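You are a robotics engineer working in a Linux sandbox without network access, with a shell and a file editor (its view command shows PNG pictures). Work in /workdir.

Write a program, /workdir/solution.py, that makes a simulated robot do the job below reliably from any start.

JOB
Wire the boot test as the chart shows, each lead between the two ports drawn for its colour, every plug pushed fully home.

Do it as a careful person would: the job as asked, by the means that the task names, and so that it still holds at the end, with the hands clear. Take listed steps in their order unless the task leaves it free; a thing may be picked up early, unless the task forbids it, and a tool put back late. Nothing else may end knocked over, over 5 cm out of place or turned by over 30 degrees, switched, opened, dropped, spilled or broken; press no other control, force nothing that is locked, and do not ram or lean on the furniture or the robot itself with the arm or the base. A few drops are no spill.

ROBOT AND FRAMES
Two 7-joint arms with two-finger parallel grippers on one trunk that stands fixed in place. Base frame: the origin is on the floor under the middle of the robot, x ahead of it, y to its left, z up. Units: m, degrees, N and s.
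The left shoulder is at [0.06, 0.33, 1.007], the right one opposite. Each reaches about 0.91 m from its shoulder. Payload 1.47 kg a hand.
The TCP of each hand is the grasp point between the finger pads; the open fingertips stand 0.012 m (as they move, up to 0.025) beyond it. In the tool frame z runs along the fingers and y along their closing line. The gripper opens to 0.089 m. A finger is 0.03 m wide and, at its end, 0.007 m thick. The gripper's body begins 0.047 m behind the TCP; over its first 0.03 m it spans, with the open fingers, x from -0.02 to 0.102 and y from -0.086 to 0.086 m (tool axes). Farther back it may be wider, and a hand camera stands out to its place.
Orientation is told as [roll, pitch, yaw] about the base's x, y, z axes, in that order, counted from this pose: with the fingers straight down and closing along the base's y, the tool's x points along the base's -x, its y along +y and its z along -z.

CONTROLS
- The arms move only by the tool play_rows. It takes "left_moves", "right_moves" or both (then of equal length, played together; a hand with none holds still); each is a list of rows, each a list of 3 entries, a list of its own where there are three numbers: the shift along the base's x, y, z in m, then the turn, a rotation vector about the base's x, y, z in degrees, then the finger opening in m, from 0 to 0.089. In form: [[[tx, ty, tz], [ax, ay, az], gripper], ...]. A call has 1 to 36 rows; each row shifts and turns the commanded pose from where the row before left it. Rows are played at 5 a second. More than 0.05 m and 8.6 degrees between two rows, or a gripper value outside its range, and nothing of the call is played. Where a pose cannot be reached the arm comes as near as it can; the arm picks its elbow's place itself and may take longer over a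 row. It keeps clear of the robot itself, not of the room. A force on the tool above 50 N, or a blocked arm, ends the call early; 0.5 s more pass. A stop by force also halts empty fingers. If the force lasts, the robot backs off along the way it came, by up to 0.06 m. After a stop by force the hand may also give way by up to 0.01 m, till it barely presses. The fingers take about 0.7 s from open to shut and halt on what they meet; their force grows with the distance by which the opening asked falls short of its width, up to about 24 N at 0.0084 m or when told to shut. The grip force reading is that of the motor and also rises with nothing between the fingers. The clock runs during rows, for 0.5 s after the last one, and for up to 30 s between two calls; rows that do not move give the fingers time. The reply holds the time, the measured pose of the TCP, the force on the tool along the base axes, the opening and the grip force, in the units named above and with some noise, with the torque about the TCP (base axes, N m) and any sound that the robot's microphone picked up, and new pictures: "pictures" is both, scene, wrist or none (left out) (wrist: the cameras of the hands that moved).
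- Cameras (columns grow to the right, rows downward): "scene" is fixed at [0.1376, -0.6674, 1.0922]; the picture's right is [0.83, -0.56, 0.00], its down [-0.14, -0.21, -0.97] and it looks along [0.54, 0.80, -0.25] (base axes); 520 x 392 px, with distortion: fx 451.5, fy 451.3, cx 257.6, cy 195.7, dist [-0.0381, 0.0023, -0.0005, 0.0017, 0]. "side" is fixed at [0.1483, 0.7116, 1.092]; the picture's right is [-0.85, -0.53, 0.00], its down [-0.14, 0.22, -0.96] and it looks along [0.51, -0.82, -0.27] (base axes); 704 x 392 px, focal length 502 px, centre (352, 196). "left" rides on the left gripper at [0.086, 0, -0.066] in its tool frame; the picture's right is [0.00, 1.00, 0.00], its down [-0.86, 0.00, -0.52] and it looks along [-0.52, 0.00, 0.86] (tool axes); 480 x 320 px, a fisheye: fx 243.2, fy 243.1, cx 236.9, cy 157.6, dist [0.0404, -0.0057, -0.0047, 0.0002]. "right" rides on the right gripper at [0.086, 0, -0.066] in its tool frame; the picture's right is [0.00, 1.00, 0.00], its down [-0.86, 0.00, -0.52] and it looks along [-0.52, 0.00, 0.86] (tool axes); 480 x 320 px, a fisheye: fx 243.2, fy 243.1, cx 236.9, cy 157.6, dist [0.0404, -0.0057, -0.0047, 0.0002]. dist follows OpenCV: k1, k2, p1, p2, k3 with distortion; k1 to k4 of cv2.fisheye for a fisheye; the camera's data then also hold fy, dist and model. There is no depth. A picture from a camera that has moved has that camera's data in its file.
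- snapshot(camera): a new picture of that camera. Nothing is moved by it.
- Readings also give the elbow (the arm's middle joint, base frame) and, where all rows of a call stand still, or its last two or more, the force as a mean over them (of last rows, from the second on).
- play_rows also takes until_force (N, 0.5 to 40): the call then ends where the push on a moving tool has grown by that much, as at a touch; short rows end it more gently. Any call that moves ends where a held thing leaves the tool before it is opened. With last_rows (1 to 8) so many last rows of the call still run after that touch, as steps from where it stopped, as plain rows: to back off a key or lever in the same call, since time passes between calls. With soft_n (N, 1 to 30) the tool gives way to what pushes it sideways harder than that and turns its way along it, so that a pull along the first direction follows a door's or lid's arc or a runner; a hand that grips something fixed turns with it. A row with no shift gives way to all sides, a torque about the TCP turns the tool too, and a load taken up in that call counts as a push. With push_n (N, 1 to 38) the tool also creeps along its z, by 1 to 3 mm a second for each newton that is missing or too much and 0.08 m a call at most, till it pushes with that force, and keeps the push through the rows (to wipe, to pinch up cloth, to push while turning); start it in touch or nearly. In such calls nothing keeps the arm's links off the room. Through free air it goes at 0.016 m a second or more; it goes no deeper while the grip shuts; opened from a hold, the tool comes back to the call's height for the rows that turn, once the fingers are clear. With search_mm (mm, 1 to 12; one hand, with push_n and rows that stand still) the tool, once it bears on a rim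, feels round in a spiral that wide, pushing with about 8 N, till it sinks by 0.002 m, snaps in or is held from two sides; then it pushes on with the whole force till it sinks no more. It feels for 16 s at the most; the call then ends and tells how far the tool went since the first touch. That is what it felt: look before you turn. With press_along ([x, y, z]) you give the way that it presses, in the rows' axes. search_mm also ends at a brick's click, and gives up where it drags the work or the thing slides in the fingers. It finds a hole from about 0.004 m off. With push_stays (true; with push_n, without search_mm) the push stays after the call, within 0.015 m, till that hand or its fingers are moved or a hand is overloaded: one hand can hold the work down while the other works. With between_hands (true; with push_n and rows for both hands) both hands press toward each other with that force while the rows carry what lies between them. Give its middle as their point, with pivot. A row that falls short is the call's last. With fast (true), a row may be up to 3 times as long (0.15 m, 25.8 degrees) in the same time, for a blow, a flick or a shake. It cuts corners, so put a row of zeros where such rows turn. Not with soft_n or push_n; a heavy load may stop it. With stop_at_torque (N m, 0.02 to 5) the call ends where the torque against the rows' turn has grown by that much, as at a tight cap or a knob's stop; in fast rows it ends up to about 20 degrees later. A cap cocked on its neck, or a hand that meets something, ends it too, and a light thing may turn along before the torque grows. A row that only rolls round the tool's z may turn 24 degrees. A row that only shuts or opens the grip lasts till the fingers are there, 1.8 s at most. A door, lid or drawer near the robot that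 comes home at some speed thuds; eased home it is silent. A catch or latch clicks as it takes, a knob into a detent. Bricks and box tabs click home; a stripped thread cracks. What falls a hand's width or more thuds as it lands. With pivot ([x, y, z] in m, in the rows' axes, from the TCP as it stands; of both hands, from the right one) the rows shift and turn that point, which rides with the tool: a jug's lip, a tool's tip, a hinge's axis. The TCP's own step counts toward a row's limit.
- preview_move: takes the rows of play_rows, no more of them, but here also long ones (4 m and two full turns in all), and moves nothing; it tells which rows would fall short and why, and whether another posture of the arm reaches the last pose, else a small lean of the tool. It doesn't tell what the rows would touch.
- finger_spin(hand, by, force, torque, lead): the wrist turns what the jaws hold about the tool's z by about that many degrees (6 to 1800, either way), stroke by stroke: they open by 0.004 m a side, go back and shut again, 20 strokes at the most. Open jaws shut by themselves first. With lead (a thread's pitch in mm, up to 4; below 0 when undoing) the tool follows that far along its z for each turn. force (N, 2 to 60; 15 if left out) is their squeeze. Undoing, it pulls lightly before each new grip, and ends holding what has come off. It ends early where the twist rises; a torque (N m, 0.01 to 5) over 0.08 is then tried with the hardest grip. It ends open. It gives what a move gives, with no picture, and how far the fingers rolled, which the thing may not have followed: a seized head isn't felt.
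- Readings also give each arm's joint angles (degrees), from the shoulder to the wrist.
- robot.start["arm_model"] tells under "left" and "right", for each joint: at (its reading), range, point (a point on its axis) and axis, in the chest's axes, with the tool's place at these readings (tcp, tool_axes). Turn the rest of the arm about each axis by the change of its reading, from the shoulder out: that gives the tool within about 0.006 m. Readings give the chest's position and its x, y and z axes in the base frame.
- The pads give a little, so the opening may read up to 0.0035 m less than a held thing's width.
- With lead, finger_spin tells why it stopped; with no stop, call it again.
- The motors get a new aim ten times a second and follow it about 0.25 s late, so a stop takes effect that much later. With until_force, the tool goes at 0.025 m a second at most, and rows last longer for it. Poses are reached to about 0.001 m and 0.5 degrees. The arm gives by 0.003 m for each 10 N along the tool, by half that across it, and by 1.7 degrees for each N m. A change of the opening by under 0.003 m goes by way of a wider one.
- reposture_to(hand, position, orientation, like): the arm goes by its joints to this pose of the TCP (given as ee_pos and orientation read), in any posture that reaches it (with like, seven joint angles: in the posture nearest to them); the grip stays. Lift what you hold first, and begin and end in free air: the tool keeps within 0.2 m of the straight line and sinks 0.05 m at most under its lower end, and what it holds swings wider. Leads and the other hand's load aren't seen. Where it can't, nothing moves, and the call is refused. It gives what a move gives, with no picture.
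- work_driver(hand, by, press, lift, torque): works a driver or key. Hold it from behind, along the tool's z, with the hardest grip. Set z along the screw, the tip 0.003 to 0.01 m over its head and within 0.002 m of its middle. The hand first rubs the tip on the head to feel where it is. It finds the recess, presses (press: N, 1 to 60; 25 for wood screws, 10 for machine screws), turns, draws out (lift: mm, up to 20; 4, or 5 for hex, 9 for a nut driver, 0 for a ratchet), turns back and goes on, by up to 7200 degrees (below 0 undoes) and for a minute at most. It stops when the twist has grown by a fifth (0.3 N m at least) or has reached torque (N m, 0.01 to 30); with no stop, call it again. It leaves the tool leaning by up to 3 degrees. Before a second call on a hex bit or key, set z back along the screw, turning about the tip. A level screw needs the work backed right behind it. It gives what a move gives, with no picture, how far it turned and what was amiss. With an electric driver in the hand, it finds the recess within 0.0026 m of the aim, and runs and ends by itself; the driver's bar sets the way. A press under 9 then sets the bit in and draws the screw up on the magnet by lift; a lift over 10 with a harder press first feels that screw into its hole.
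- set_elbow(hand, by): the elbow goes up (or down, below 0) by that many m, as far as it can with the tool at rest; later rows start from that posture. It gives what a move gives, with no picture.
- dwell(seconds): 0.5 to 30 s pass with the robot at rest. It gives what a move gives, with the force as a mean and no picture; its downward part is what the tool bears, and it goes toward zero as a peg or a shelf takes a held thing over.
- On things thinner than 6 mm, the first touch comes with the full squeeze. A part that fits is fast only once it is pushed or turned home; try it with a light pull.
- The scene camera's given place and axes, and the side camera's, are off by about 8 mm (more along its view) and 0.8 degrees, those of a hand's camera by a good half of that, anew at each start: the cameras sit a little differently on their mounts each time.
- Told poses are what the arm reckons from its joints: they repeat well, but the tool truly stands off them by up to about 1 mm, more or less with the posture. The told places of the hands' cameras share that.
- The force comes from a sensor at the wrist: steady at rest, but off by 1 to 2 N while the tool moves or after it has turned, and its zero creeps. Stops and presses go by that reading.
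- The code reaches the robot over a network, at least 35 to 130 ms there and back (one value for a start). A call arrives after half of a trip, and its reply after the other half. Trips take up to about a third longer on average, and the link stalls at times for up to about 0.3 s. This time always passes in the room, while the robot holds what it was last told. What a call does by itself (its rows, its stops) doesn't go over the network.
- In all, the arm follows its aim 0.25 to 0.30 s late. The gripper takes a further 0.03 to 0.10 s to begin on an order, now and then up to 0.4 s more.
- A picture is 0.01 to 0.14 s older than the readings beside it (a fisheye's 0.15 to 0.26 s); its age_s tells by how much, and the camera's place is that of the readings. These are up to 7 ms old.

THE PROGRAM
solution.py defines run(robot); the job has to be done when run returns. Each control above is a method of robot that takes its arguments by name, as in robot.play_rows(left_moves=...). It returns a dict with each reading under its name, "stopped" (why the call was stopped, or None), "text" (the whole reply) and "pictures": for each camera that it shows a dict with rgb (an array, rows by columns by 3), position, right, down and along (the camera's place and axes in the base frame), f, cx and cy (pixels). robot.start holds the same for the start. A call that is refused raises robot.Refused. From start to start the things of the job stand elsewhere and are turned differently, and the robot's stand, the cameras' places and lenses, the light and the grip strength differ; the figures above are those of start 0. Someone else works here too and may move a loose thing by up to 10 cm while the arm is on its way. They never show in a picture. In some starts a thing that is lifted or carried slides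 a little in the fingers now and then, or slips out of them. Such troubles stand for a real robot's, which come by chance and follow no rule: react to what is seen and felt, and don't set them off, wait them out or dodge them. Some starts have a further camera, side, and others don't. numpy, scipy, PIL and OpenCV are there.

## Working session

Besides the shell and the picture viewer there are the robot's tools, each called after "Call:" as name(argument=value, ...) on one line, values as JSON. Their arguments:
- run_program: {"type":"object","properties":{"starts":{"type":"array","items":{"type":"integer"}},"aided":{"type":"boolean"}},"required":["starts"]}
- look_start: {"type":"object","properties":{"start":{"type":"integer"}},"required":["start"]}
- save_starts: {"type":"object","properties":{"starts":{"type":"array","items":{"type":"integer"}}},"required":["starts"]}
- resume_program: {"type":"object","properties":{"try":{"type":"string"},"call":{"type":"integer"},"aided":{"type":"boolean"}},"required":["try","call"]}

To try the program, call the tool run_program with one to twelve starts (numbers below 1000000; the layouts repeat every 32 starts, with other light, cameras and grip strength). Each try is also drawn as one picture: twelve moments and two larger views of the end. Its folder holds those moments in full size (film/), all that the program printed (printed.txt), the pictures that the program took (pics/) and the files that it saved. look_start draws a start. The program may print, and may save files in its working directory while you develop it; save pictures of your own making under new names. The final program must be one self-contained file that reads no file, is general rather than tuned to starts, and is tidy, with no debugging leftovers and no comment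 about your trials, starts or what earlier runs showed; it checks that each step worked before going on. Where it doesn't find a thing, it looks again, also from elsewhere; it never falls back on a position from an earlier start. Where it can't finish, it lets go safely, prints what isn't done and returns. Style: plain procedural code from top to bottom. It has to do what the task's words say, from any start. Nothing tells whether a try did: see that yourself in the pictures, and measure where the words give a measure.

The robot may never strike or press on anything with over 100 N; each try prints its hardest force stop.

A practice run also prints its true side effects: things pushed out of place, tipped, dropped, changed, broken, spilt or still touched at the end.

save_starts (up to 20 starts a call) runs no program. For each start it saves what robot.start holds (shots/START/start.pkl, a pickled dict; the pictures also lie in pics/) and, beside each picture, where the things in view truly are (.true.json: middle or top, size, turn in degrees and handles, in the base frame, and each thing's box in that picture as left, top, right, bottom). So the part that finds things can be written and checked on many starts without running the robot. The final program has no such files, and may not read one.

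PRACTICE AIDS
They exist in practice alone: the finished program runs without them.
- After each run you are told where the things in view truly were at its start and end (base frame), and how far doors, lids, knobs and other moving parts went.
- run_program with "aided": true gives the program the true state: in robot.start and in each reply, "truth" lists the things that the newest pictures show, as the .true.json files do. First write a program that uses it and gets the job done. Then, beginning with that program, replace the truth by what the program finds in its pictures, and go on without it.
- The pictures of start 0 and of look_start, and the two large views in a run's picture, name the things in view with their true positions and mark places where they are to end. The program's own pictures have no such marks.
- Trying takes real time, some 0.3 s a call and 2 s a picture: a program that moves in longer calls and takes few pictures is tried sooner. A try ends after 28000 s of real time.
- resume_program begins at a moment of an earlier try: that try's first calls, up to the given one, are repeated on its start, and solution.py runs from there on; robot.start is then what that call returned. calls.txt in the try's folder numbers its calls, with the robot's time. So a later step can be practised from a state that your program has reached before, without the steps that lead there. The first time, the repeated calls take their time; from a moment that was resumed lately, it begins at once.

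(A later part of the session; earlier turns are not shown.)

Call:
run_program(starts=[640001,640002,640003,640004,640005,640006,640007,640008,640009,640012])

```text
start 640001: the program ran to its end; ended at 483 s after 237 calls; force stops 0; side effects: none; picture: runs/029_start640001/film.png
truly, at the start (base frame, m): red lead middle [0.55, 0.002, 0.742]; red plug middle [0.567, 0.167, 0.746], turned -6.0 degrees; red plug middle [0.533, -0.163, 0.746], turned 174.0 degrees; yellow lead middle [0.463, -0.21, 0.744]; yellow plug middle [0.492, -0.047, 0.746], turned -8.0 degrees; yellow plug middle [0.443, -0.374, 0.746], turned 178.0 degrees; white lead middle [0.467, -0.183, 0.742]; white plug middle [0.431, -0.025, 0.744], turned 9.0 degrees; white plug middle [0.506, -0.34, 0.744], turned -170.0 degrees; black lead middle [0.414, -0.084, 0.742]; black plug middle [0.447, 0.16, 0.746], turned -8.0 degrees; black plug middle [0.38, -0.328, 0.746], turned 172.0 degrees; address label middle [0.63, -0.435, 0.815], turned -90.0 degrees; power supply middle [0.665, 0.145, 0.795], turned -90.0 degrees; boot logger middle [0.665, -0.281, 0.788], turned -90.0 degrees; current meter middle [0.665, 0.012, 0.788], turned -90.0 degrees
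truly, at the end (base frame, m): red lead middle [0.499, 0.082, 0.77]; red plug middle [0.593, 0.117, 0.782], turned -90.0 degrees; red plug middle [0.593, 0.04, 0.782], turned -90.0 degrees; yellow lead middle [0.499, -0.058, 0.77]; yellow plug middle [0.593, -0.016, 0.782], turned -90.0 degrees; yellow plug middle [0.593, -0.087, 0.782], turned -90.0 degrees; white lead middle [0.499, -0.237, 0.769]; white plug middle [0.589, -0.195, 0.782], turned -91.0 degrees; white plug middle [0.589, -0.281, 0.781], turned -90.0 degrees; black lead middle [0.489, 0.012, 0.759]; black plug middle [0.593, 0.173, 0.782], turned -90.0 degrees; black plug middle [0.593, -0.141, 0.782], turned -90.0 degrees; address label middle [0.63, -0.435, 0.815], turned -90.0 degrees; power supply middle [0.665, 0.145, 0.795], turned -90.0 degrees; boot logger middle [0.665, -0.281, 0.788], turned -90.0 degrees; current meter middle [0.665, 0.012, 0.788], turned -90.0 degrees
truly, parts that move: brown mailer left inner wall turns from 90 (shut) to 0 (open) degrees: -0 at the start, -0 to -0 on the way, -0 at the end; brown mailer left wall top turns from 90 (shut) to 0 (open) degrees: -0 at the start, -0 to -0 on the way, -0 at the end; brown mailer left front ear turns from 90 (shut) to 0 (open) degrees: -0 at the start, -0 to -0 on the way, -0 at the end
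All eight plugs are home.

start 640002: the program ran to its end; ended at 468 s after 236 calls; force stops 0; side effects: none; picture: runs/029_start640002/film.png
truly, at the start (base frame, m): red lead middle [0.643, 0.094, 0.742]; red plug middle [0.611, 0.257, 0.746], turned 11.0 degrees; red plug middle [0.674, -0.069, 0.746], turned -169.0 degrees; yellow lead middle [0.619, -0.017, 0.742]; yellow plug middle [0.611, 0.148, 0.746], turned 3.0 degrees; yellow plug middle [0.627, -0.183, 0.746], turned -177.0 degrees; white lead middle [0.544, -0.089, 0.742]; white plug middle [0.549, 0.073, 0.744], turned -2.0 degrees; white plug middle [0.539, -0.252, 0.744], turned 178.0 degrees; black lead middle [0.542, -0.052, 0.743]; black plug middle [0.542, 0.193, 0.746], turned 4.0 degrees; black plug middle [0.576, -0.297, 0.746], turned -176.0 degrees; power supply middle [0.75, 0.255, 0.795], turned -86.0 degrees; current meter middle [0.765, 0.112, 0.788], turned -90.0 degrees
truly, at the end (base frame, m): red lead middle [0.593, 0.177, 0.77]; red plug middle [0.68, 0.221, 0.782], turned -86.0 degrees; red plug middle [0.693, 0.139, 0.782], turned -90.0 degrees; yellow lead middle [0.599, 0.043, 0.77]; yellow plug middle [0.694, 0.084, 0.782], turned -90.0 degrees; yellow plug middle [0.693, 0.013, 0.782], turned -90.0 degrees; white lead middle [0.599, -0.137, 0.772]; white plug middle [0.689, -0.095, 0.782], turned -90.0 degrees; white plug middle [0.689, -0.181, 0.782], turned -90.0 degrees; black lead middle [0.58, 0.113, 0.759]; black plug middle [0.676, 0.277, 0.782], turned -85.0 degrees; black plug middle [0.693, -0.041, 0.782], turned -90.0 degrees; power supply middle [0.75, 0.255, 0.795], turned -86.0 degrees; address label middle [0.73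, -0.335, 0.815], turned -90.0 degrees; boot logger middle [0.765, -0.181, 0.788], turned -90.0 degrees; current meter middle [0.766, 0.112, 0.788], turned -90.0 degrees
truly, parts that move: brown mailer left inner wall turns from 90 (shut) to 0 (open) degrees: -0 at the start, -0 to -0 on the way, -0 at the end; brown mailer left wall top turns from 90 (shut) to 0 (open) degrees: -0 at the start, -0 to -0 on the way, -0 at the end; brown mailer left front ear turns from 90 (shut) to 0 (open) degrees: -0 at the start, -0 to -0 on the way, -0 at the end; brown mailer left outer wall turns from 90 (shut) to 0 (open) degrees: -0 at the start, -0 to -0 on the way, -0 at the end
All eight plugs are home.

start 640003: the program ran to its end; ended at 461 s after 231 calls; force stops 0; side effects: none; picture: runs/029_start640003/film.png
truly, at the start (base frame, m): red lead middle [0.599, 0.077, 0.742]; red plug middle [0.656, 0.232, 0.746], turned -15.0 degrees; red plug middle [0.534, -0.075, 0.746], turned 159.0 degrees; yellow lead middle [0.617, 0.107, 0.744]; yellow plug middle [0.618, 0.272, 0.746], turned -2.0 degrees; yellow plug middle [0.613, -0.059, 0.746], turned 177.0 degrees; white lead middle [0.565, 0.025, 0.744]; white plug middle [0.578, 0.187, 0.744], turned -5.0 degrees; white plug middle [0.55, -0.137, 0.744], turned 174.0 degrees; black lead middle [0.517, -0.001, 0.742]; black plug middle [0.493, 0.243, 0.746], turned 8.0 degrees; black plug middle [0.561, -0.244, 0.746], turned -172.0 degrees; boot logger middle [0.727, -0.145, 0.788], turned -100.0 degrees; address label middle [0.73, -0.285, 0.815], turned -90.0 degrees; board tester middle [0.765, 0.009, 0.782], turned -90.0 degrees; brown mailer left inner wall middle [0.597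, -0.377, 0.741], turned to -0.0 degrees (shut 90.0, open 0.0)
truly, at the end (base frame, m): red lead middle [0.602, 0.237, 0.764]; red plug middle [0.693, 0.267, 0.782], turned -90.0 degrees; red plug middle [0.693, 0.19, 0.782], turned -90.0 degrees; yellow lead middle [0.599, 0.093, 0.77]; yellow plug middle [0.693, 0.134, 0.782], turned -90.0 degrees; yellow plug middle [0.693, 0.063, 0.782], turned -90.0 degrees; white lead middle [0.583, -0.072, 0.767]; white plug middle [0.689, -0.045, 0.781], turned -91.0 degrees; white plug middle [0.653, -0.131, 0.782], turned -100.0 degrees; black lead middle [0.588, 0.162, 0.759]; black plug middle [0.693, 0.323, 0.782], turned -90.0 degrees; black plug middle [0.693, 0.009, 0.782], turned -90.0 degrees; boot logger middle [0.727, -0.145, 0.788], turned -100.0 degrees; address label middle [0.73, -0.285, 0.815], turned -90.0 degrees; power supply middle [0.765, 0.295, 0.795], turned -90.0 degrees; current meter middle [0.765, 0.162, 0.788], turned -90.0 degrees
truly, parts that move: brown mailer left inner wall turns from 90 (shut) to 0 (open) degrees: -0 at the start, -0 to -0 on the way, -0 at the end; brown mailer left front ear turns from 90 (shut) to 0 (open) degrees: -0 at the start, -0 to -0 on the way, -0 at the end; brown mailer left wall top turns from 90 (shut) to 0 (open) degrees: -0 at the start, -0 to -0 on the way, -0 at the end
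All eight plugs are home.

start 640004: the program ran to its end; ended at 470 s after 227 calls; force stops 0; side effects: none; picture: runs/029_start640004/film.png
truly, at the start (base frame, m): red lead middle [0.571, -0.065, 0.742]; red plug middle [0.522, 0.093, 0.746], turned 17.0 degrees; red plug middle [0.621, -0.223, 0.746], turned -163.0 degrees; yellow lead middle [0.583, -0.168, 0.744]; yellow plug middle [0.573, -0.003, 0.746], turned 4.0 degrees; yellow plug middle [0.596, -0.334, 0.746], turned -175.0 degrees; white lead middle [0.489, -0.204, 0.742]; white plug middle [0.49, -0.042, 0.744], turned 0.0 degrees; white plug middle [0.487, -0.367, 0.744], turned 180.0 degrees; black lead middle [0.444, -0.22, 0.742]; black plug middle [0.425, 0.025, 0.746], turned 4.0 degrees; black plug middle [0.463, -0.465, 0.746], turned -176.0 degrees; power supply middle [0.697, 0.1, 0.795], turned -87.0 degrees; current meter middle [0.715, -0.038, 0.788], turned -90.0 degrees; back rest middle [0.675, 0.325, 0.79], turned -90.0 degrees; back rest middle [0.723, 0.325, 0.79], turned -90.0 degrees
truly, at the end (base frame, m): red lead middle [0.541, 0.024, 0.771]; red plug middle [0.627, 0.067, 0.782], turned -87.0 degrees; red plug middle [0.643, -0.01, 0.782], turned -90.0 degrees; yellow lead middle [0.549, -0.107, 0.77]; yellow plug middle [0.643, -0.066, 0.782], turned -90.0 degrees; yellow plug middle [0.643, -0.137, 0.782], turned -90.0 degrees; white lead middle [0.551, -0.293, 0.763]; white plug middle [0.639, -0.245, 0.782], turned -92.0 degrees; white plug middle [0.639, -0.331, 0.781], turned -89.0 degrees; black lead middle [0.528, -0.041, 0.759]; black plug middle [0.624, 0.123, 0.782], turned -86.0 degrees; black plug middle [0.643,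 -0.191, 0.782], turned -90.0 degrees; power supply middle [0.697, 0.1, 0.795], turned -87.0 degrees; address label middle [0.68, -0.485, 0.815], turned -90.0 degrees; boot logger middle [0.715, -0.331, 0.788], turned -90.0 degrees; current meter middle [0.715, -0.038, 0.788], turned -90.0 degrees
truly, parts that move: brown mailer left inner wall turns from 90 (shut) to 0 (open) degrees: -0 at the start, -0 to -0 on the way, -0 at the end; brown mailer left wall top turns from 90 (shut) to 0 (open) degrees: -0 at the start, -0 to -0 on the way, -0 at the end; brown mailer left outer wall turns from 90 (shut) to 0 (open) degrees: -0 at the start, -0 to -0 on the way, -0 at the end; brown mailer left front ear turns from 90 (shut) to 0 (open) degrees: -0 at the start, -0 to -0 on the way, -0 at the end
All eight plugs are home.

start 640005: the program ran to its end; ended at 489 s after 245 calls; force stops 0; side effects: none; picture: runs/029_start640005/film.png
truly, at the start (base frame, m): red lead middle [0.61, -0.02, 0.742]; red plug middle [0.626, 0.145, 0.746], turned -6.0 degrees; red plug middle [0.593, -0.185, 0.746], turned 174.0 degrees; yellow lead middle [0.573, -0.063, 0.743]; yellow plug middle [0.577, 0.102, 0.746], turned -3.0 degrees; yellow plug middle [0.537, -0.222, 0.746], turned 156.0 degrees; white lead middle [0.575, -0.231, 0.742]; white plug middle [0.523, -0.077, 0.744], turned 18.0 degrees; white plug middle [0.627, -0.385, 0.744], turned -161.0 degrees; black lead middle [0.451, -0.157, 0.742]; black plug middle [0.427, 0.087, 0.746], turned 6.0 degrees; black plug middle [0.475, -0.403, 0.746], turned -174.0 degrees
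truly, at the end (base frame, m): red lead middle [0.549, 0.081, 0.769]; red plug middle [0.643, 0.117, 0.782], turned -90.0 degrees; red plug middle [0.643, 0.04, 0.782], turned -90.0 degrees; yellow lead middle [0.549, -0.057, 0.77]; yellow plug middle [0.643, -0.016, 0.782], turned -90.0 degrees; yellow plug middle [0.643, -0.087, 0.782], turned -90.0 degrees; white lead middle [0.549, -0.239, 0.769]; white plug middle [0.639, -0.195, 0.782], turned -91.0 degrees; white plug middle [0.639, -0.281, 0.782], turned -90.0 degrees; black lead middle [0.539, 0.012, 0.759]; black plug middle [0.643, 0.173, 0.782], turned -90.0 degrees; black plug middle [0.643, -0.141, 0.782], turned -90.0 degrees; address label middle [0.68, -0.435, 0.815], turned -90.0 degrees; power supply middle [0.715, 0.145, 0.795], turned -90.0 degrees; boot logger middle [0.715, -0.281, 0.788], turned -90.0 degrees; current meter middle [0.715, 0.012, 0.788], turned -90.0 degrees
truly, parts that move: brown mailer left inner wall turns from 90 (shut) to 0 (open) degrees: -0 at the start, -0 to -0 on the way, -0 at the end; brown mailer left wall top turns from 90 (shut) to 0 (open) degrees: -0 at the start, -0 to -0 on the way, -0 at the end; brown mailer left outer wall turns from 90 (shut) to 0 (open) degrees: -0 at the start, -0 to -0 on the way, -0 at the end; brown mailer left front ear turns from 90 (shut) to 0 (open) degrees: -0 at the start, -0 to -0 on the way, -0 at the end
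All eight plugs are home.

start 640006: the program ran to its end; ended at 428 s after 210 calls; force stops 0; side effects: none; picture: runs/029_start640006/film.png
truly, at the start (base frame, m): red lead middle [0.513, 0.018, 0.742]; red plug middle [0.534, 0.182, 0.746], turned -7.0 degrees; red plug middle [0.493, -0.147, 0.746], turned 173.0 degrees; yellow lead middle [0.565, -0.085, 0.742]; yellow plug middle [0.549, 0.08, 0.746], turned 7.0 degrees; yellow plug middle [0.588, -0.249, 0.746], turned -165.0 degrees; white lead middle [0.582, -0.012, 0.742]; white plug middle [0.572, 0.15, 0.744], turned 3.0 degrees; white plug middle [0.6, -0.173, 0.744], turned -170.0 degrees; black lead middle [0.432, -0.071, 0.742]; black plug middle [0.433, 0.174, 0.746], turned 0.0 degrees; black plug middle [0.431, -0.318, 0.746], turned 180.0 degrees; boot logger middle [0.708, -0.239, 0.788], turned -89.0 degrees; address label middle [0.68, -0.385, 0.815], turned -90.0 degrees; board tester middle [0.715, -0.091, 0.782], turned -90.0 degrees; brown mailer left inner wall middle [0.547, -0.477, 0.741], turned to -0.0 degrees (shut 90.0, open 0.0)
truly, at the end (base frame, m): red lead middle [0.549, 0.131, 0.77]; red plug middle [0.643, 0.167, 0.782], turned -90.0 degrees; red plug middle [0.643, 0.09, 0.782], turned -90.0 degrees; yellow lead middle [0.549, -0.007, 0.77]; yellow plug middle [0.643, 0.034, 0.782], turned -90.0 degrees; yellow plug middle [0.643, -0.037, 0.782], turned -90.0 degrees; white lead middle [0.546, -0.19, 0.772]; white plug middle [0.639, -0.145, 0.782], turned -90.0 degrees; white plug middle [0.633, -0.24, 0.782], turned -89.0 degrees; black lead middle [0.539, 0.062, 0.759]; black plug middle [0.643, 0.223, 0.782], turned -90.0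 degrees; black plug middle [0.643, -0.091, 0.782], turned -90.0 degrees; address label middle [0.68, -0.385, 0.815], turned -90.0 degrees; boot logger middle [0.708, -0.239, 0.788], turned -89.0 degrees; power supply middle [0.715, 0.195, 0.795], turned -90.0 degrees; current meter middle [0.715, 0.062, 0.788], turned -90.0 degrees
truly, parts that move: brown mailer left inner wall turns from 90 (shut) to 0 (open) degrees: -0 at the start, -0 to -0 on the way, -0 at the end; brown mailer left wall top turns from 90 (shut) to 0 (open) degrees: -0 at the start, -0 to -0 on the way, -0 at the end; brown mailer left front ear turns from 90 (shut) to 0 (open) degrees: -0 at the start, -0 to -0 on the way, -0 at the end; brown mailer left outer wall turns from 90 (shut) to 0 (open) degrees: -0 at the start, -0 to -0 on the way, -0 at the end
All eight plugs are home.

start 640007: the program ran to its end; ended at 471 s after 229 calls; force stops 0; side effects: none; picture: runs/029_start640007/film.png
truly, at the start (base frame, m): red lead middle [0.626, -0.048, 0.742]; red plug middle [0.592, 0.114, 0.746], turned 12.0 degrees; red plug middle [0.661, -0.21, 0.746], turned -168.0 degrees; yellow lead middle [0.575, -0.273, 0.742]; yellow plug middle [0.536, -0.112, 0.746], turned 13.0 degrees; yellow plug middle [0.614, -0.435, 0.746], turned -166.0 degrees; white lead middle [0.561, -0.195, 0.744]; white plug middle [0.565, -0.034, 0.744], turned 4.0 degrees; white plug middle [0.531, -0.354, 0.744], turned 165.0 degrees; black lead middle [0.546, -0.114, 0.744]; black plug middle [0.631, 0.117, 0.746], turned -14.0 degrees; black plug middle [0.51, -0.36, 0.746], turned 166.0 degrees; boot logger middle [0.765, -0.331, 0.788], turned -90.0 degrees; board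 tester middle [0.765, -0.191, 0.782], turned -90.0 degrees; address label middle [0.73, -0.485, 0.815], turned -90.0 degrees; brown mailer left inner wall middle [0.597, -0.577, 0.741], turned to -0.0 degrees (shut 90.0, open 0.0)
truly, at the end (base frame, m): red lead middle [0.599, 0.03, 0.77]; red plug middle [0.693, 0.067, 0.782], turned -90.0 degrees; red plug middle [0.693, -0.01, 0.782], turned -90.0 degrees; yellow lead middle [0.599, -0.108, 0.77]; yellow plug middle [0.693, -0.066, 0.782], turned -90.0 degrees; yellow plug middle [0.693, -0.137, 0.782], turned -90.0 degrees; white lead middle [0.602, -0.298, 0.763]; white plug middle [0.69, -0.245, 0.782], turned -90.0 degrees; white plug middle [0.689, -0.331, 0.782], turned -90.0 degrees; black lead middle [0.587, -0.032, 0.76]; black plug middle [0.693, 0.123, 0.782], turned -90.0 degrees; black plug middle [0.693, -0.191, 0.782], turned -90.0 degrees; address label middle [0.73, -0.485, 0.815], turned -90.0 degrees; power supply middle [0.765, 0.095, 0.795], turned -90.0 degrees; boot logger middle [0.765, -0.331, 0.788], turned -90.0 degrees; current meter middle [0.765, -0.038, 0.788], turned -90.0 degrees
truly, parts that move: brown mailer left inner wall turns from 90 (shut) to 0 (open) degrees: -0 at the start, -0 to -0 on the way, -0 at the end; brown mailer left wall top turns from 90 (shut) to 0 (open) degrees: -0 at the start, -0 to -0 on the way, -0 at the end; brown mailer left outer wall turns from 90 (shut) to 0 (open) degrees: -0 at the start, -0 to -0 on the way, -0 at the end
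All eight plugs are home.

start 640008: the program ran to its end; ended at 496 s after 244 calls; force stops 0; side effects: none; picture: runs/029_start640008/film.png
truly, at the start (base frame, m): red lead middle [0.606, -0.04, 0.742]; red plug middle [0.601, 0.126, 0.746], turned 2.0 degrees; red plug middle [0.611, -0.206, 0.746], turned -178.0 degrees; yellow lead middle [0.558, -0.062, 0.742]; yellow plug middle [0.549, 0.103, 0.746], turned 3.0 degrees; yellow plug middle [0.567, -0.228, 0.746], turned -177.0 degrees; white lead middle [0.567, -0.249, 0.742]; white plug middle [0.511, -0.097, 0.744], turned 20.0 degrees; white plug middle [0.624, -0.402, 0.744], turned -160.0 degrees; black lead middle [0.434, -0.182, 0.742]; black plug middle [0.423, 0.064, 0.746], turned 3.0 degrees; black plug middle [0.446, -0.428, 0.746], turned -177.0 degrees; power supply middle [0.715, 0.145, 0.795], turned -90.0 degrees; current meter middle [0.715, 0.012, 0.788], turned -90.0 degrees; boot logger middle [0.71, -0.289, 0.788], turned -96.0 degrees; address label middle [0.68, -0.435, 0.815], turned -90.0 degrees
truly, at the end (base frame, m): red lead middle [0.549, 0.081, 0.77]; red plug middle [0.643, 0.117, 0.782], turned -90.0 degrees; red plug middle [0.643, 0.04, 0.782], turned -90.0 degrees; yellow lead middle [0.549, -0.057, 0.77]; yellow plug middle [0.643, -0.016, 0.782], turned -90.0 degrees; yellow plug middle [0.643, -0.087, 0.782], turned -90.0 degrees; white lead middle [0.547, -0.234, 0.769]; white plug middle [0.639, -0.195, 0.782], turned -91.0 degrees; white plug middle [0.635, -0.281, 0.782], turned -96.0 degrees; black lead middle [0.539, 0.012, 0.759]; black plug middle [0.643, 0.173, 0.782], turned -90.0 degrees; black plug middle [0.643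, -0.141, 0.782], turned -90.0 degrees; address label middle [0.68, -0.435, 0.815], turned -90.0 degrees; boot logger middle [0.71, -0.289, 0.788], turned -96.0 degrees; power supply middle [0.715, 0.145, 0.795], turned -90.0 degrees; current meter middle [0.715, 0.012, 0.788], turned -90.0 degrees
truly, parts that move: brown mailer left inner wall turns from 90 (shut) to 0 (open) degrees: -0 at the start, -0 to -0 on the way, -0 at the end; brown mailer left wall top turns from 90 (shut) to 0 (open) degrees: -0 at the start, -0 to -0 on the way, -0 at the end; brown mailer left outer wall turns from 90 (shut) to 0 (open) degrees: -0 at the start, -0 to -0 on the way, -0 at the end; brown mailer left front ear turns from 90 (shut) to 0 (open) degrees: -0 at the start, -0 to -0 on the way, -0 at the end
All eight plugs are home.

start 640009: the program ran to its end; ended at 508 s after 252 calls; force stops 0; side effects: none; picture: runs/029_start640009/film.png
truly, at the start (base frame, m): red lead middle [0.564, -0.058, 0.745]; red plug middle [0.535, 0.106, 0.746], turned 6.0 degrees; red plug middle [0.622, -0.213, 0.746], turned -156.0 degrees; yellow lead middle [0.581, -0.189, 0.743]; yellow plug middle [0.563, -0.024, 0.746], turned 2.0 degrees; yellow plug middle [0.611, -0.352, 0.746], turned -170.0 degrees; white lead middle [0.517, -0.248, 0.742]; white plug middle [0.483, -0.089, 0.744], turned 12.0 degrees; white plug middle [0.552, -0.407, 0.744], turned -168.0 degrees; black lead middle [0.55, -0.201, 0.742]; black plug middle [0.517, 0.042, 0.746], turned 10.0 degrees; black plug middle [0.603, -0.442, 0.746], turned -170.0 degrees; boot logger middle [0.707, -0.339, 0.788], turned -91.0 degrees; address label middle [0.68, -0.485,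 0.815], turned -90.0 degrees; board tester middle [0.715, -0.191, 0.782], turned -90.0 degrees; brown mailer left inner wall middle [0.547, -0.577, 0.741], turned to -0.0 degrees (shut 90.0, open 0.0)
truly, at the end (base frame, m): red lead middle [0.549, 0.031, 0.769]; red plug middle [0.643, 0.067, 0.782], turned -90.0 degrees; red plug middle [0.643, -0.01, 0.782], turned -90.0 degrees; yellow lead middle [0.549, -0.108, 0.769]; yellow plug middle [0.643, -0.066, 0.782], turned -90.0 degrees; yellow plug middle [0.643, -0.137, 0.782], turned -90.0 degrees; white lead middle [0.547, -0.291, 0.765]; white plug middle [0.639, -0.245, 0.782], turned -92.0 degrees; white plug middle [0.631, -0.337, 0.782], turned -91.0 degrees; black lead middle [0.538, -0.037, 0.759]; black plug middle [0.643, 0.123, 0.782], turned -90.0 degrees; black plug middle [0.643, -0.191, 0.782], turned -90.0 degrees; boot logger middle [0.707, -0.339, 0.788], turned -91.0 degrees; address label middle [0.68, -0.485, 0.815], turned -90.0 degrees; power supply middle [0.715, 0.095, 0.795], turned -90.0 degrees; current meter middle [0.715, -0.038, 0.788], turned -90.0 degrees
truly, parts that move: brown mailer left inner wall turns from 90 (shut) to 0 (open) degrees: -0 at the start, -0 to -0 on the way, -0 at the end; brown mailer left wall top turns from 90 (shut) to 0 (open) degrees: -0 at the start, -0 to -0 on the way, -0 at the end; brown mailer left outer wall turns from 90 (shut) to 0 (open) degrees: -0 at the start, -0 to -0 on the way, -0 at the end; brown mailer left front ear turns from 90 (shut) to 0 (open) degrees: -0 at the start, -0 to -0 on the way, -0 at the end
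All eight plugs are home.

start 640012: the program ran to its end; ended at 472 s after 229 calls; force stops 0; side effects: none; picture: runs/029_start640012/film.png
truly, at the start (base frame, m): red lead middle [0.644, 0.052, 0.743]; red plug middle [0.633, 0.217, 0.746], turned 1.0 degrees; red plug middle [0.673, -0.111, 0.75], turned -165.0 degrees; yellow lead middle [0.672, -0.102, 0.742]; yellow plug middle [0.675, 0.064, 0.746], turned -1.0 degrees; yellow plug middle [0.668, -0.268, 0.746], turned 179.0 degrees; white lead middle [0.626, -0.04, 0.742]; white plug middle [0.607, 0.122, 0.744], turned 8.0 degrees; white plug middle [0.649, -0.2, 0.744], turned -169.0 degrees; black lead middle [0.574, -0.056, 0.742]; black plug middle [0.584, 0.189, 0.746], turned -2.0 degrees; black plug middle [0.564, -0.302, 0.746], turned 178.0 degrees; boot logger middle [0.765, -0.231, 0.788], turned -90.0 degrees; address label middle [0.73, -0.385, 0.815], turned -90.0 degrees
truly, at the end (base frame, m): red lead middle [0.599, 0.132, 0.77]; red plug middle [0.693, 0.167, 0.782], turned -90.0 degrees; red plug middle [0.693, 0.09, 0.782], turned -90.0 degrees; yellow lead middle [0.599, -0.006, 0.77]; yellow plug middle [0.693, 0.034, 0.782], turned -90.0 degrees; yellow plug middle [0.693, -0.037, 0.782], turned -90.0 degrees; white lead middle [0.6, -0.189, 0.768]; white plug middle [0.689, -0.145, 0.782], turned -91.0 degrees; white plug middle [0.69, -0.231, 0.781], turned -89.0 degrees; black lead middle [0.589, 0.062, 0.759]; black plug middle [0.693, 0.223, 0.782], turned -90.0 degrees; black plug middle [0.693, -0.091, 0.782], turned -90.0 degrees; address label middle [0.73, -0.385, 0.815], turned -90.0 degrees; power supply middle [0.765, 0.195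, 0.795], turned -90.0 degrees; boot logger middle [0.766, -0.231, 0.788], turned -90.0 degrees; current meter middle [0.765, 0.062, 0.788], turned -90.0 degrees
truly, parts that move: brown mailer left inner wall turns from 90 (shut) to 0 (open) degrees: -0 at the start, -0 to -0 on the way, -0 at the end; brown mailer left wall top turns from 90 (shut) to 0 (open) degrees: -0 at the start, -0 to -0 on the way, -0 at the end; brown mailer left front ear turns from 90 (shut) to 0 (open) degrees: -0 at the start, -0 to -0 on the way, -0 at the end
All eight plugs are home.
```

Call:
run_program(starts=[960013,960018,960023,960025,960026,960027,960028,960029,960030,960031])

```text
start 960013: the program ran to its end; ended at 541 s after 262 calls; force stops 0; side effects: none; picture: runs/030_start960013/film.png
truly, at the start (base frame, m): red lead middle [0.512, 0.116, 0.744]; red plug middle [0.517, 0.282, 0.746], turned 1.0 degrees; red plug middle [0.469, -0.042, 0.746], turned 154.0 degrees; yellow lead middle [0.543, -0.009, 0.742]; yellow plug middle [0.574, 0.154, 0.746], turned -11.0 degrees; yellow plug middle [0.511, -0.172, 0.746], turned 168.0 degrees; white lead middle [0.492, -0.098, 0.742]; white plug middle [0.489, 0.065, 0.744], turned 0.0 degrees; white plug middle [0.496, -0.26, 0.744], turned -179.0 degrees; black lead middle [0.465, -0.019, 0.743]; black plug middle [0.533, 0.216, 0.746], turned -12.0 degrees; black plug middle [0.423, -0.263, 0.746], turned 167.0 degrees; current meter middle [0.665, 0.112, 0.788], turned -90.0 degrees; power supply middle [0.665, 0.245, 0.795], turned -90.0 degrees; board tester middle [0.665, -0.041, 0.782], turned -90.0 degrees; address label middle [0.63, -0.335, 0.815], turned -90.0 degrees
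truly, at the end (base frame, m): red lead middle [0.499, 0.181, 0.77]; red plug middle [0.593, 0.217, 0.782], turned -90.0 degrees; red plug middle [0.593, 0.141, 0.782], turned -90.0 degrees; yellow lead middle [0.499, 0.045, 0.769]; yellow plug middle [0.593, 0.085, 0.782], turned -90.0 degrees; yellow plug middle [0.593, 0.013, 0.782], turned -90.0 degrees; white lead middle [0.496, -0.131, 0.772]; white plug middle [0.59, -0.095, 0.782], turned -90.0 degrees; white plug middle [0.584, -0.184, 0.782], turned -100.0 degrees; black lead middle [0.488, 0.114, 0.759]; black plug middle [0.593, 0.273, 0.782], turned -90.0 degrees; black plug middle [0.593, -0.041, 0.782], turned -90.0 degrees; boot logger middle [0.658, -0.198, 0.788], turned -100.0 degrees; address label middle [0.63, -0.335, 0.815], turned -90.0 degrees; power supply middle [0.665, 0.245, 0.795], turned -90.0 degrees; current meter middle [0.665, 0.112, 0.788], turned -90.0 degrees
truly, parts that move: brown mailer left inner wall turns from 90 (shut) to 0 (open) degrees: -0 at the start, -0 to -0 on the way, -0 at the end; brown mailer left wall top turns from 90 (shut) to 0 (open) degrees: -0 at the start, -0 to -0 on the way, -0 at the end; brown mailer left outer wall turns from 90 (shut) to 0 (open) degrees: -0 at the start, -0 to -0 on the way, -0 at the end
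All eight plugs are home.

start 960018: the program ran to its end; ended at 480 s after 234 calls; force stops 0; side effects: none; picture: runs/030_start960018/film.png
truly, at the start (base frame, m): red lead middle [0.656, -0.08, 0.742]; red plug middle [0.668, 0.086, 0.746], turned -4.0 degrees; red plug middle [0.643, -0.245, 0.746], turned 176.0 degrees; yellow lead middle [0.577, -0.261, 0.742]; yellow plug middle [0.592, -0.096, 0.746], turned -2.0 degrees; yellow plug middle [0.56, -0.426, 0.746], turned 175.0 degrees; white lead middle [0.581, -0.068, 0.749]; white plug middle [0.56, 0.092, 0.744], turned 12.0 degrees; white plug middle [0.562, -0.226, 0.745], turned 164.0 degrees; black lead middle [0.564, -0.109, 0.742]; black plug middle [0.603, 0.132, 0.746], turned -8.0 degrees; black plug middle [0.527, -0.351, 0.746], turned 171.0 degrees
truly, at the end (base frame, m): red lead middle [0.599, 0.031, 0.77]; red plug middle [0.693, 0.067, 0.782], turned -90.0 degrees; red plug middle [0.693, -0.01, 0.782], turned -90.0 degrees; yellow lead middle [0.599, -0.108, 0.769]; yellow plug middle [0.693, -0.066, 0.782], turned -90.0 degrees; yellow plug middle [0.693, -0.137, 0.782], turned -90.0 degrees; white lead middle [0.602, -0.298, 0.763]; white plug middle [0.69, -0.245, 0.782], turned -90.0 degrees; white plug middle [0.689, -0.331, 0.782], turned -90.0 degrees; black lead middle [0.589, -0.037, 0.759]; black plug middle [0.693, 0.123, 0.782], turned -90.0 degrees; black plug middle [0.693, -0.191, 0.782], turned -90.0 degrees; address label middle [0.73, -0.485, 0.815], turned -90.0 degrees; power supply middle [0.765, 0.095, 0.795], turned -90.0 degrees; boot logger middle [0.765, -0.331, 0.788], turned -90.0 degrees; current meter middle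 [0.765, -0.038, 0.788], turned -90.0 degrees
truly, parts that move: brown mailer left inner wall turns from 90 (shut) to 0 (open) degrees: -0 at the start, -0 to -0 on the way, -0 at the end; brown mailer left wall top turns from 90 (shut) to 0 (open) degrees: -0 at the start, -0 to -0 on the way, -0 at the end; brown mailer left outer wall turns from 90 (shut) to 0 (open) degrees: -0 at the start, -0 to -0 on the way, -0 at the end
All eight plugs are home.

start 960023: the program ran to its end; ended at 539 s after 254 calls; force stops 0; side effects: none; picture: runs/030_start960023/film.png
truly, at the start (base frame, m): red lead middle [0.609, 0.183, 0.742]; red plug middle [0.601, 0.349, 0.746], turned 3.0 degrees; red plug middle [0.619, 0.017, 0.746], turned -177.0 degrees; yellow lead middle [0.595, 0.018, 0.743]; yellow plug middle [0.632, 0.18, 0.746], turned -17.0 degrees; yellow plug middle [0.568, -0.146, 0.746], turned 171.0 degrees; white lead middle [0.524, -0.066, 0.742]; white plug middle [0.528, 0.096, 0.744], turned -2.0 degrees; white plug middle [0.519, -0.229, 0.744], turned 178.0 degrees; black lead middle [0.513, 0.065, 0.742]; black plug middle [0.564, 0.305, 0.746], turned -12.0 degrees; black plug middle [0.463, -0.176, 0.746], turned 168.0 degrees; address label middle [0.68, -0.285, 0.815], turned -90.0 degrees; boot logger middle [0.715, -0.131, 0.788], turned -90.0 degrees; brown mailer left inner wall middle [0.547, -0.377, 0.741], turned to -0.0 degrees (shut 90.0, open 0.0); brown mailer left wall top middle [0.547, -0.409, 0.741], turned to -0.0 degrees (shut 90.0, open 0.0)
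truly, at the end (base frame, m): red lead middle [0.549, 0.235, 0.771]; red plug middle [0.642, 0.276, 0.782], turned -88.0 degrees; red plug middle [0.643, 0.19, 0.782], turned -90.0 degrees; yellow lead middle [0.549, 0.093, 0.77]; yellow plug middle [0.643, 0.134, 0.782], turned -90.0 degrees; yellow plug middle [0.643, 0.063, 0.782], turned -90.0 degrees; white lead middle [0.549, -0.087, 0.772]; white plug middle [0.639, -0.045, 0.782], turned -90.0 degrees; white plug middle [0.64, -0.131, 0.782], turned -90.0 degrees; black lead middle [0.539, 0.165, 0.759]; black plug middle [0.64, 0.332, 0.782], turned -87.0 degrees; black plug middle [0.643, 0.009, 0.782], turned -90.0 degrees; address label middle [0.68, -0.285, 0.815], turned -90.0 degrees; boot logger middle [0.715, -0.131, 0.788], turned -90.0 degrees; power supply middle [0.713, 0.307, 0.795], turned -87.0 degrees; current meter middle [0.715, 0.162, 0.788], turned -90.0 degrees
truly, parts that move: brown mailer left inner wall turns from 90 (shut) to 0 (open) degrees: -0 at the start, -0 to -0 on the way, -0 at the end; brown mailer left wall top turns from 90 (shut) to 0 (open) degrees: -0 at the start, -0 to -0 on the way, -0 at the end; brown mailer left front ear turns from 90 (shut) to 0 (open) degrees: -0 at the start, -0 to -0 on the way, -0 at the end; brown mailer left outer wall turns from 90 (shut) to 0 (open) degrees: -0 at the start, -0 to -0 on the way, -0 at the end
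All eight plugs are home.

start 960025: the program ran to its end; ended at 406 s after 202 calls; force stops 0; side effects: none; picture: runs/030_start960025/film.png
truly, at the start (base frame, m): red lead middle [0.577, -0.027, 0.742]; red plug middle [0.569, 0.139, 0.746], turned 3.0 degrees; red plug middle [0.587, -0.192, 0.746], turned -176.0 degrees; yellow lead middle [0.568, -0.11, 0.742]; yellow plug middle [0.551, 0.055, 0.746], turned 6.0 degrees; yellow plug middle [0.584, -0.276, 0.746], turned -174.0 degrees; white lead middle [0.515, -0.167, 0.742]; white plug middle [0.52, -0.004, 0.744], turned -2.0 degrees; white plug middle [0.51, -0.329, 0.744], turned 178.0 degrees; black lead middle [0.467, -0.183, 0.742]; black plug middle [0.432, 0.06, 0.746], turned 8.0 degrees; black plug middle [0.502, -0.427, 0.746], turned -172.0 degrees; power supply middle [0.698, 0.102, 0.795], turned -89.0 degrees; boot logger middle [0.685, -0.343, 0.788], turned -98.0 degrees; current meter middle [0.715, -0.038, 0.788], turned -90.0 degrees
truly, at the end (base frame, m): red lead middle [0.541, 0.029, 0.77]; red plug middle [0.627, 0.072, 0.782], turned -89.0 degrees; red plug middle [0.643, -0.01, 0.782], turned -90.0 degrees; yellow lead middle [0.549, -0.106, 0.77]; yellow plug middle [0.643, -0.066, 0.782], turned -90.0 degrees; yellow plug middle [0.643, -0.137, 0.782], turned -90.0 degrees; white lead middle [0.536, -0.277, 0.77]; white plug middle [0.639, -0.245, 0.783], turned -91.0 degrees; white plug middle [0.61, -0.333, 0.782], turned -98.0 degrees; black lead middle [0.532, -0.037, 0.759]; black plug middle [0.626, 0.128, 0.782], turned -89.0 degrees; black plug middle [0.643, -0.191, 0.782], turned -90.0 degrees; boot logger middle [0.685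, -0.343, 0.788], turned -98.0 degrees; power supply middle [0.699, 0.102, 0.795], turned -89.0 degrees; address label middle [0.68, -0.485, 0.815], turned -90.0 degrees; current meter middle [0.715, -0.038, 0.788], turned -90.0 degrees
truly, parts that move: brown mailer left inner wall turns from 90 (shut) to 0 (open) degrees: -0 at the start, -0 to -0 on the way, -0 at the end; brown mailer left wall top turns from 90 (shut) to 0 (open) degrees: -0 at the start, -0 to -0 on the way, -0 at the end; brown mailer left outer wall turns from 90 (shut) to 0 (open) degrees: -0 at the start, -0 to -0 on the way, -0 at the end; brown mailer left front ear turns from 90 (shut) to 0 (open) degrees: -0 at the start, -0 to -0 on the way, -0 at the end
All eight plugs are home.

start 960026: the program ran to its end; ended at 482 s after 238 calls; force stops 0; side effects: none; picture: runs/030_start960026/film.png
truly, at the start (base frame, m): red lead middle [0.585, 0.131, 0.742]; red plug middle [0.636, 0.289, 0.746], turned -16.0 degrees; red plug middle [0.541, -0.028, 0.746], turned 169.0 degrees; yellow lead middle [0.656, 0.019, 0.742]; yellow plug middle [0.671, 0.184, 0.746], turned -5.0 degrees; yellow plug middle [0.641, -0.146, 0.746], turned 175.0 degrees; white lead middle [0.582, -0.105, 0.742]; white plug middle [0.6, 0.056, 0.744], turned -10.0 degrees; white plug middle [0.578, -0.267, 0.744], turned -180.0 degrees; black lead middle [0.531, 0.062, 0.742]; black plug middle [0.58, 0.303, 0.746], turned -12.0 degrees; black plug middle [0.482, -0.179, 0.746], turned 168.0 degrees
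truly, at the end (base frame, m): red lead middle [0.599, 0.232, 0.769]; red plug middle [0.693, 0.267, 0.782], turned -90.0 degrees; red plug middle [0.693, 0.19, 0.782], turned -90.0 degrees; yellow lead middle [0.599, 0.093, 0.77]; yellow plug middle [0.693, 0.134, 0.782], turned -90.0 degrees; yellow plug middle [0.693, 0.063, 0.782], turned -90.0 degrees; white lead middle [0.593, -0.087, 0.771]; white plug middle [0.689, -0.045, 0.782], turned -91.0 degrees; white plug middle [0.675, -0.138, 0.782], turned -89.0 degrees; black lead middle [0.589, 0.163, 0.759]; black plug middle [0.693, 0.323, 0.782], turned -90.0 degrees; black plug middle [0.693, 0.009, 0.782], turned -90.0 degrees; boot logger middle [0.751, -0.137, 0.788], turned -89.0 degrees; address label middle [0.73, -0.285, 0.815], turned -90.0 degrees; power supply middle [0.765, 0.295, 0.795], turned -90.0 degrees; current meter middle [0.765, 0.162, 0.788], turned -90.0 degrees
truly, parts that move: brown mailer left inner wall turns from 90 (shut) to 0 (open) degrees: -0 at the start, -0 to -0 on the way, -0 at the end; brown mailer left front ear turns from 90 (shut) to 0 (open) degrees: -0 at the start, -0 to -0 on the way, -0 at the end; brown mailer left wall top turns from 90 (shut) to 0 (open) degrees: -0 at the start, -0 to -0 on the way, -0 at the end
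All eight plugs are home.

start 960027: the program ran to its end; ended at 479 s after 239 calls; force stops 0; side effects: none; picture: runs/030_start960027/film.png
truly, at the start (base frame, m): red lead middle [0.545, 0.136, 0.742]; red plug middle [0.526, 0.301, 0.746], turned 7.0 degrees; red plug middle [0.564, -0.028, 0.746], turned -173.0 degrees; yellow lead middle [0.531, -0.002, 0.742]; yellow plug middle [0.525, 0.164, 0.746], turned 2.0 degrees; yellow plug middle [0.536, -0.168, 0.746], turned -178.0 degrees; white lead middle [0.443, -0.033, 0.744]; white plug middle [0.424, 0.129, 0.744], turned 6.0 degrees; white plug middle [0.471, -0.193, 0.745], turned -167.0 degrees; black lead middle [0.471, -0.016, 0.742]; black plug middle [0.504, 0.226, 0.746], turned -9.0 degrees; black plug middle [0.434, -0.257, 0.746], turned 174.0 degrees; address label middle [0.63, -0.285, 0.815], turned -90.0 degrees; boot logger middle [0.665, -0.131, 0.788], turned -90.0 degrees; board tester middle [0.665, 0.009, 0.782], turned -90.0 degrees; label feeder middle [0.676, -0.285, 0.777], turned -90.0 degrees
truly, at the end (base frame, m): red lead middle [0.499, 0.231, 0.769]; red plug middle [0.593, 0.267, 0.782], turned -90.0 degrees; red plug middle [0.593, 0.19, 0.782], turned -90.0 degrees; yellow lead middle [0.499, 0.094, 0.77]; yellow plug middle [0.593, 0.134, 0.782], turned -90.0 degrees; yellow plug middle [0.593, 0.063, 0.782], turned -90.0 degrees; white lead middle [0.499, -0.087, 0.773]; white plug middle [0.589, -0.045, 0.782], turned -90.0 degrees; white plug middle [0.59, -0.131, 0.782], turned -90.0 degrees; black lead middle [0.489, 0.162, 0.759]; black plug middle [0.593, 0.323, 0.782], turned -90.0 degrees; black plug middle [0.593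, 0.009, 0.782], turned -90.0 degrees; address label middle [0.63, -0.285, 0.815], turned -90.0 degrees; power supply middle [0.665, 0.295, 0.795], turned -90.0 degrees; boot logger middle [0.665, -0.131, 0.788], turned -90.0 degrees; current meter middle [0.665, 0.162, 0.788], turned -90.0 degrees
truly, parts that move: brown mailer left inner wall turns from 90 (shut) to 0 (open) degrees: -0 at the start, -0 to -0 on the way, -0 at the end; brown mailer left wall top turns from 90 (shut) to 0 (open) degrees: -0 at the start, -0 to -0 on the way, -0 at the end; brown mailer left front ear turns from 90 (shut) to 0 (open) degrees: -0 at the start, -0 to -0 on the way, -0 at the end; brown mailer left outer wall turns from 90 (shut) to 0 (open) degrees: -0 at the start, -0 to -0 on the way, -0 at the end
All eight plugs are home.

start 960028: the program ran to its end; ended at 523 s after 264 calls; force stops 0; side effects: none; picture: runs/030_start960028/film.png
truly, at the start (base frame, m): red lead middle [0.565, 0.099, 0.742]; red plug middle [0.572, 0.265, 0.746], turned -2.0 degrees; red plug middle [0.559, -0.067, 0.746], turned 178.0 degrees; yellow lead middle [0.499, 0.062, 0.744]; yellow plug middle [0.479, 0.227, 0.746], turned 5.0 degrees; yellow plug middle [0.513, -0.103, 0.746], turned -178.0 degrees; white lead middle [0.45, -0.054, 0.744]; white plug middle [0.446, 0.108, 0.744], turned 2.0 degrees; white plug middle [0.467, -0.215, 0.745], turned -170.0 degrees; black lead middle [0.468, -0.067, 0.742]; black plug middle [0.524, 0.159, 0.746], turned -4.0 degrees; black plug middle [0.43, -0.305, 0.746], turned 171.0 degrees; power supply middle [0.665, 0.245, 0.795], turned -90.0 degrees; current meter middle [0.665, 0.112, 0.788],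 turned -90.0 degrees; board tester middle [0.665, -0.041, 0.782], turned -90.0 degrees; address label middle [0.63, -0.335, 0.815], turned -90.0 degrees
truly, at the end (base frame, m): red lead middle [0.499, 0.182, 0.77]; red plug middle [0.593, 0.217, 0.782], turned -90.0 degrees; red plug middle [0.593, 0.14, 0.782], turned -90.0 degrees; yellow lead middle [0.499, 0.043, 0.77]; yellow plug middle [0.593, 0.084, 0.782], turned -90.0 degrees; yellow plug middle [0.593, 0.013, 0.782], turned -90.0 degrees; white lead middle [0.499, -0.137, 0.772]; white plug middle [0.59, -0.095, 0.782], turned -90.0 degrees; white plug middle [0.589, -0.181, 0.782], turned -90.0 degrees; black lead middle [0.489, 0.113, 0.759]; black plug middle [0.593, 0.273, 0.782], turned -90.0 degrees; black plug middle [0.593, -0.041, 0.782], turned -90.0 degrees; address label middle [0.63, -0.335, 0.815], turned -90.0 degrees; power supply middle [0.665, 0.245, 0.795], turned -90.0 degrees; boot logger middle [0.665, -0.181, 0.788], turned -90.0 degrees; current meter middle [0.665, 0.112, 0.788], turned -90.0 degrees
truly, parts that move: brown mailer left inner wall turns from 90 (shut) to 0 (open) degrees: -0 at the start, -0 to -0 on the way, -0 at the end; brown mailer left wall top turns from 90 (shut) to 0 (open) degrees: -0 at the start, -0 to -0 on the way, -0 at the end
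All eight plugs are home.

start 960029: the program ran to its end; ended at 491 s after 239 calls; force stops 0; side effects: none; picture: runs/030_start960029/film.png
truly, at the start (base frame, m): red lead middle [0.549, 0.022, 0.742]; red plug middle [0.525, 0.186, 0.746], turned 8.0 degrees; red plug middle [0.572, -0.143, 0.746], turned -172.0 degrees; yellow lead middle [0.48, -0.068, 0.742]; yellow plug middle [0.474, 0.097, 0.746], turned 2.0 degrees; yellow plug middle [0.486, -0.234, 0.746], turned -178.0 degrees; white lead middle [0.438, -0.205, 0.742]; white plug middle [0.424, -0.043, 0.744], turned 5.0 degrees; white plug middle [0.451, -0.367, 0.744], turned -175.0 degrees; black lead middle [0.515, -0.174, 0.742]; black plug middle [0.53, 0.071, 0.746], turned -4.0 degrees; black plug middle [0.5, -0.42, 0.746], turned 176.0 degrees; address label middle [0.63, -0.435, 0.815], turned -90.0 degrees; power supply middle [0.665, 0.145, 0.795], turned -90.0 degrees; current meter middle [0.665, 0.012, 0.788], turned -90.0 degrees; boot logger middle [0.662, -0.291, 0.788], turned -92.0 degrees
truly, at the end (base frame, m): red lead middle [0.499, 0.078, 0.773]; red plug middle [0.593, 0.117, 0.782], turned -90.0 degrees; red plug middle [0.593, 0.04, 0.782], turned -91.0 degrees; yellow lead middle [0.499, -0.057, 0.77]; yellow plug middle [0.593, -0.016, 0.782], turned -90.0 degrees; yellow plug middle [0.593, -0.087, 0.782], turned -90.0 degrees; white lead middle [0.498, -0.239, 0.77]; white plug middle [0.59, -0.195, 0.782], turned -90.0 degrees; white plug middle [0.586, -0.289, 0.782], turned -91.0 degrees; black lead middle [0.489, 0.012, 0.759]; black plug middle [0.593, 0.173, 0.782], turned -90.0 degrees; black plug middle [0.593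, -0.141, 0.782], turned -90.0 degrees; address label middle [0.63, -0.435, 0.815], turned -90.0 degrees; boot logger middle [0.662, -0.291, 0.788], turned -92.0 degrees; power supply middle [0.665, 0.145, 0.795], turned -90.0 degrees; current meter middle [0.665, 0.012, 0.788], turned -90.0 degrees
truly, parts that move: brown mailer left inner wall turns from 90 (shut) to 0 (open) degrees: -0 at the start, -0 to -0 on the way, -0 at the end; brown mailer left wall top turns from 90 (shut) to 0 (open) degrees: -0 at the start, -0 to -0 on the way, -0 at the end; brown mailer left front ear turns from 90 (shut) to 0 (open) degrees: -0 at the start, -0 to -0 on the way, -0 at the end
All eight plugs are home.

start 960030: the program ran to its end; ended at 659 s after 321 calls; force stops 0; side effects: none; picture: runs/030_start960030/film.png
truly, at the start (base frame, m): red lead middle [0.603, -0.017, 0.742]; red plug middle [0.619, 0.148, 0.746], turned -6.0 degrees; red plug middle [0.586, -0.183, 0.746], turned 174.0 degrees; yellow lead middle [0.674, -0.025, 0.742]; yellow plug middle [0.676, 0.141, 0.746], turned -1.0 degrees; yellow plug middle [0.672, -0.191, 0.746], turned 179.0 degrees; white lead middle [0.552, -0.079, 0.742]; white plug middle [0.557, 0.084, 0.744], turned -2.0 degrees; white plug middle [0.546, -0.241, 0.744], turned 178.0 degrees; black lead middle [0.598, -0.051, 0.743]; black plug middle [0.539, 0.188, 0.746], turned 13.0 degrees; black plug middle [0.652, -0.291, 0.746], turned -167.0 degrees
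truly, at the end (base frame, m): red lead middle [0.599, 0.083, 0.769]; red plug middle [0.693, 0.117, 0.782], turned -90.0 degrees; red plug middle [0.693, 0.04, 0.782], turned -89.0 degrees; yellow lead middle [0.599, -0.058, 0.769]; yellow plug middle [0.693, -0.016, 0.782], turned -90.0 degrees; yellow plug middle [0.693, -0.087, 0.782], turned -90.0 degrees; white lead middle [0.595, -0.245, 0.765]; white plug middle [0.689, -0.194, 0.782], turned -92.0 degrees; white plug middle [0.676, -0.289, 0.782], turned -89.0 degrees; black lead middle [0.589, 0.011, 0.759]; black plug middle [0.693, 0.173, 0.782], turned -90.0 degrees; black plug middle [0.693, -0.141, 0.782], turned -90.0 degrees; boot logger middle [0.752, -0.289, 0.788], turned -90.0 degrees; address label middle [0.73, -0.435, 0.815], turned -90.0 degrees; power supply middle [0.765, 0.145, 0.795], turned -90.0 degrees; current meter middle [0.765, 0.012, 0.788], turned -90.0 degrees
truly, parts that move: brown mailer left inner wall turns from 90 (shut) to 0 (open) degrees: -0 at the start, -0 to -0 on the way, -0 at the end; brown mailer left wall top turns from 90 (shut) to 0 (open) degrees: -0 at the start, -0 to -0 on the way, -0 at the end; brown mailer left outer wall turns from 90 (shut) to 0 (open) degrees: -0 at the start, -0 to -0 on the way, -0 at the end; brown mailer left front ear turns from 90 (shut) to 0 (open) degrees: -0 at the start, -0 to -0 on the way, -0 at the end
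All eight plugs are home.

start 960031: the program ran to its end; ended at 418 s after 209 calls; force stops 0; side effects: none; picture: runs/030_start960031/film.png
truly, at the start (base frame, m): red lead middle [0.495, 0.085, 0.742]; red plug middle [0.503, 0.251, 0.746], turned -3.0 degrees; red plug middle [0.487, -0.081, 0.746], turned 177.0 degrees; yellow lead middle [0.535, -0.033, 0.742]; yellow plug middle [0.521, 0.133, 0.746], turned 5.0 degrees; yellow plug middle [0.549, -0.198, 0.746], turned -175.0 degrees; white lead middle [0.465, -0.006, 0.742]; white plug middle [0.458, 0.156, 0.744], turned 2.0 degrees; white plug middle [0.471, -0.168, 0.744], turned -178.0 degrees; black lead middle [0.44, -0.1, 0.742]; black plug middle [0.403, 0.143, 0.746], turned 10.0 degrees; black plug middle [0.484, -0.342, 0.746], turned -170.0 degrees; boot logger middle [0.656, -0.183, 0.788], turned -91.0 degrees; address label middle [0.63, -0.335, 0.815], turned -90.0 degrees; board tester middle [0.665, -0.041, 0.782], turned -90.0 degrees; power supply middle [0.653, 0.253, 0.795], turned -89.0 degrees
truly, at the end (base frame, m): red lead middle [0.493, 0.18, 0.771]; red plug middle [0.581, 0.223, 0.782], turned -89.0 degrees; red plug middle [0.593, 0.14, 0.782], turned -90.0 degrees; yellow lead middle [0.499, 0.041, 0.769]; yellow plug middle [0.593, 0.084, 0.782], turned -90.0 degrees; yellow plug middle [0.593, 0.013, 0.782], turned -90.0 degrees; white lead middle [0.495, -0.135, 0.77]; white plug middle [0.59, -0.095, 0.782], turned -90.0 degrees; white plug middle [0.581, -0.182, 0.781], turned -90.0 degrees; black lead middle [0.484, 0.114, 0.759]; black plug middle [0.58, 0.279, 0.782], turned -89.0 degrees; black plug middle [0.593, -0.041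, 0.782], turned -90.0 degrees; power supply middle [0.653, 0.253, 0.795], turned -89.0 degrees; boot logger middle [0.656, -0.183, 0.788], turned -91.0 degrees; address label middle [0.63, -0.335, 0.815], turned -90.0 degrees; current meter middle [0.665, 0.112, 0.788], turned -90.0 degrees
truly, parts that move: brown mailer left inner wall turns from 90 (shut) to 0 (open) degrees: -0 at the start, -0 to -0 on the way, -0 at the end; brown mailer left wall top turns from 90 (shut) to 0 (open) degrees: -0 at the start, -0 to -0 on the way, -0 at the end; brown mailer left outer wall turns from 90 (shut) to 0 (open) degrees: -0 at the start, -0 to -0 on the way, -0 at the end; brown mailer left front ear turns from 90 (shut) to 0 (open) degrees: -0 at the start, -0 to -0 on the way, -0 at the end
All eight plugs are home.
```

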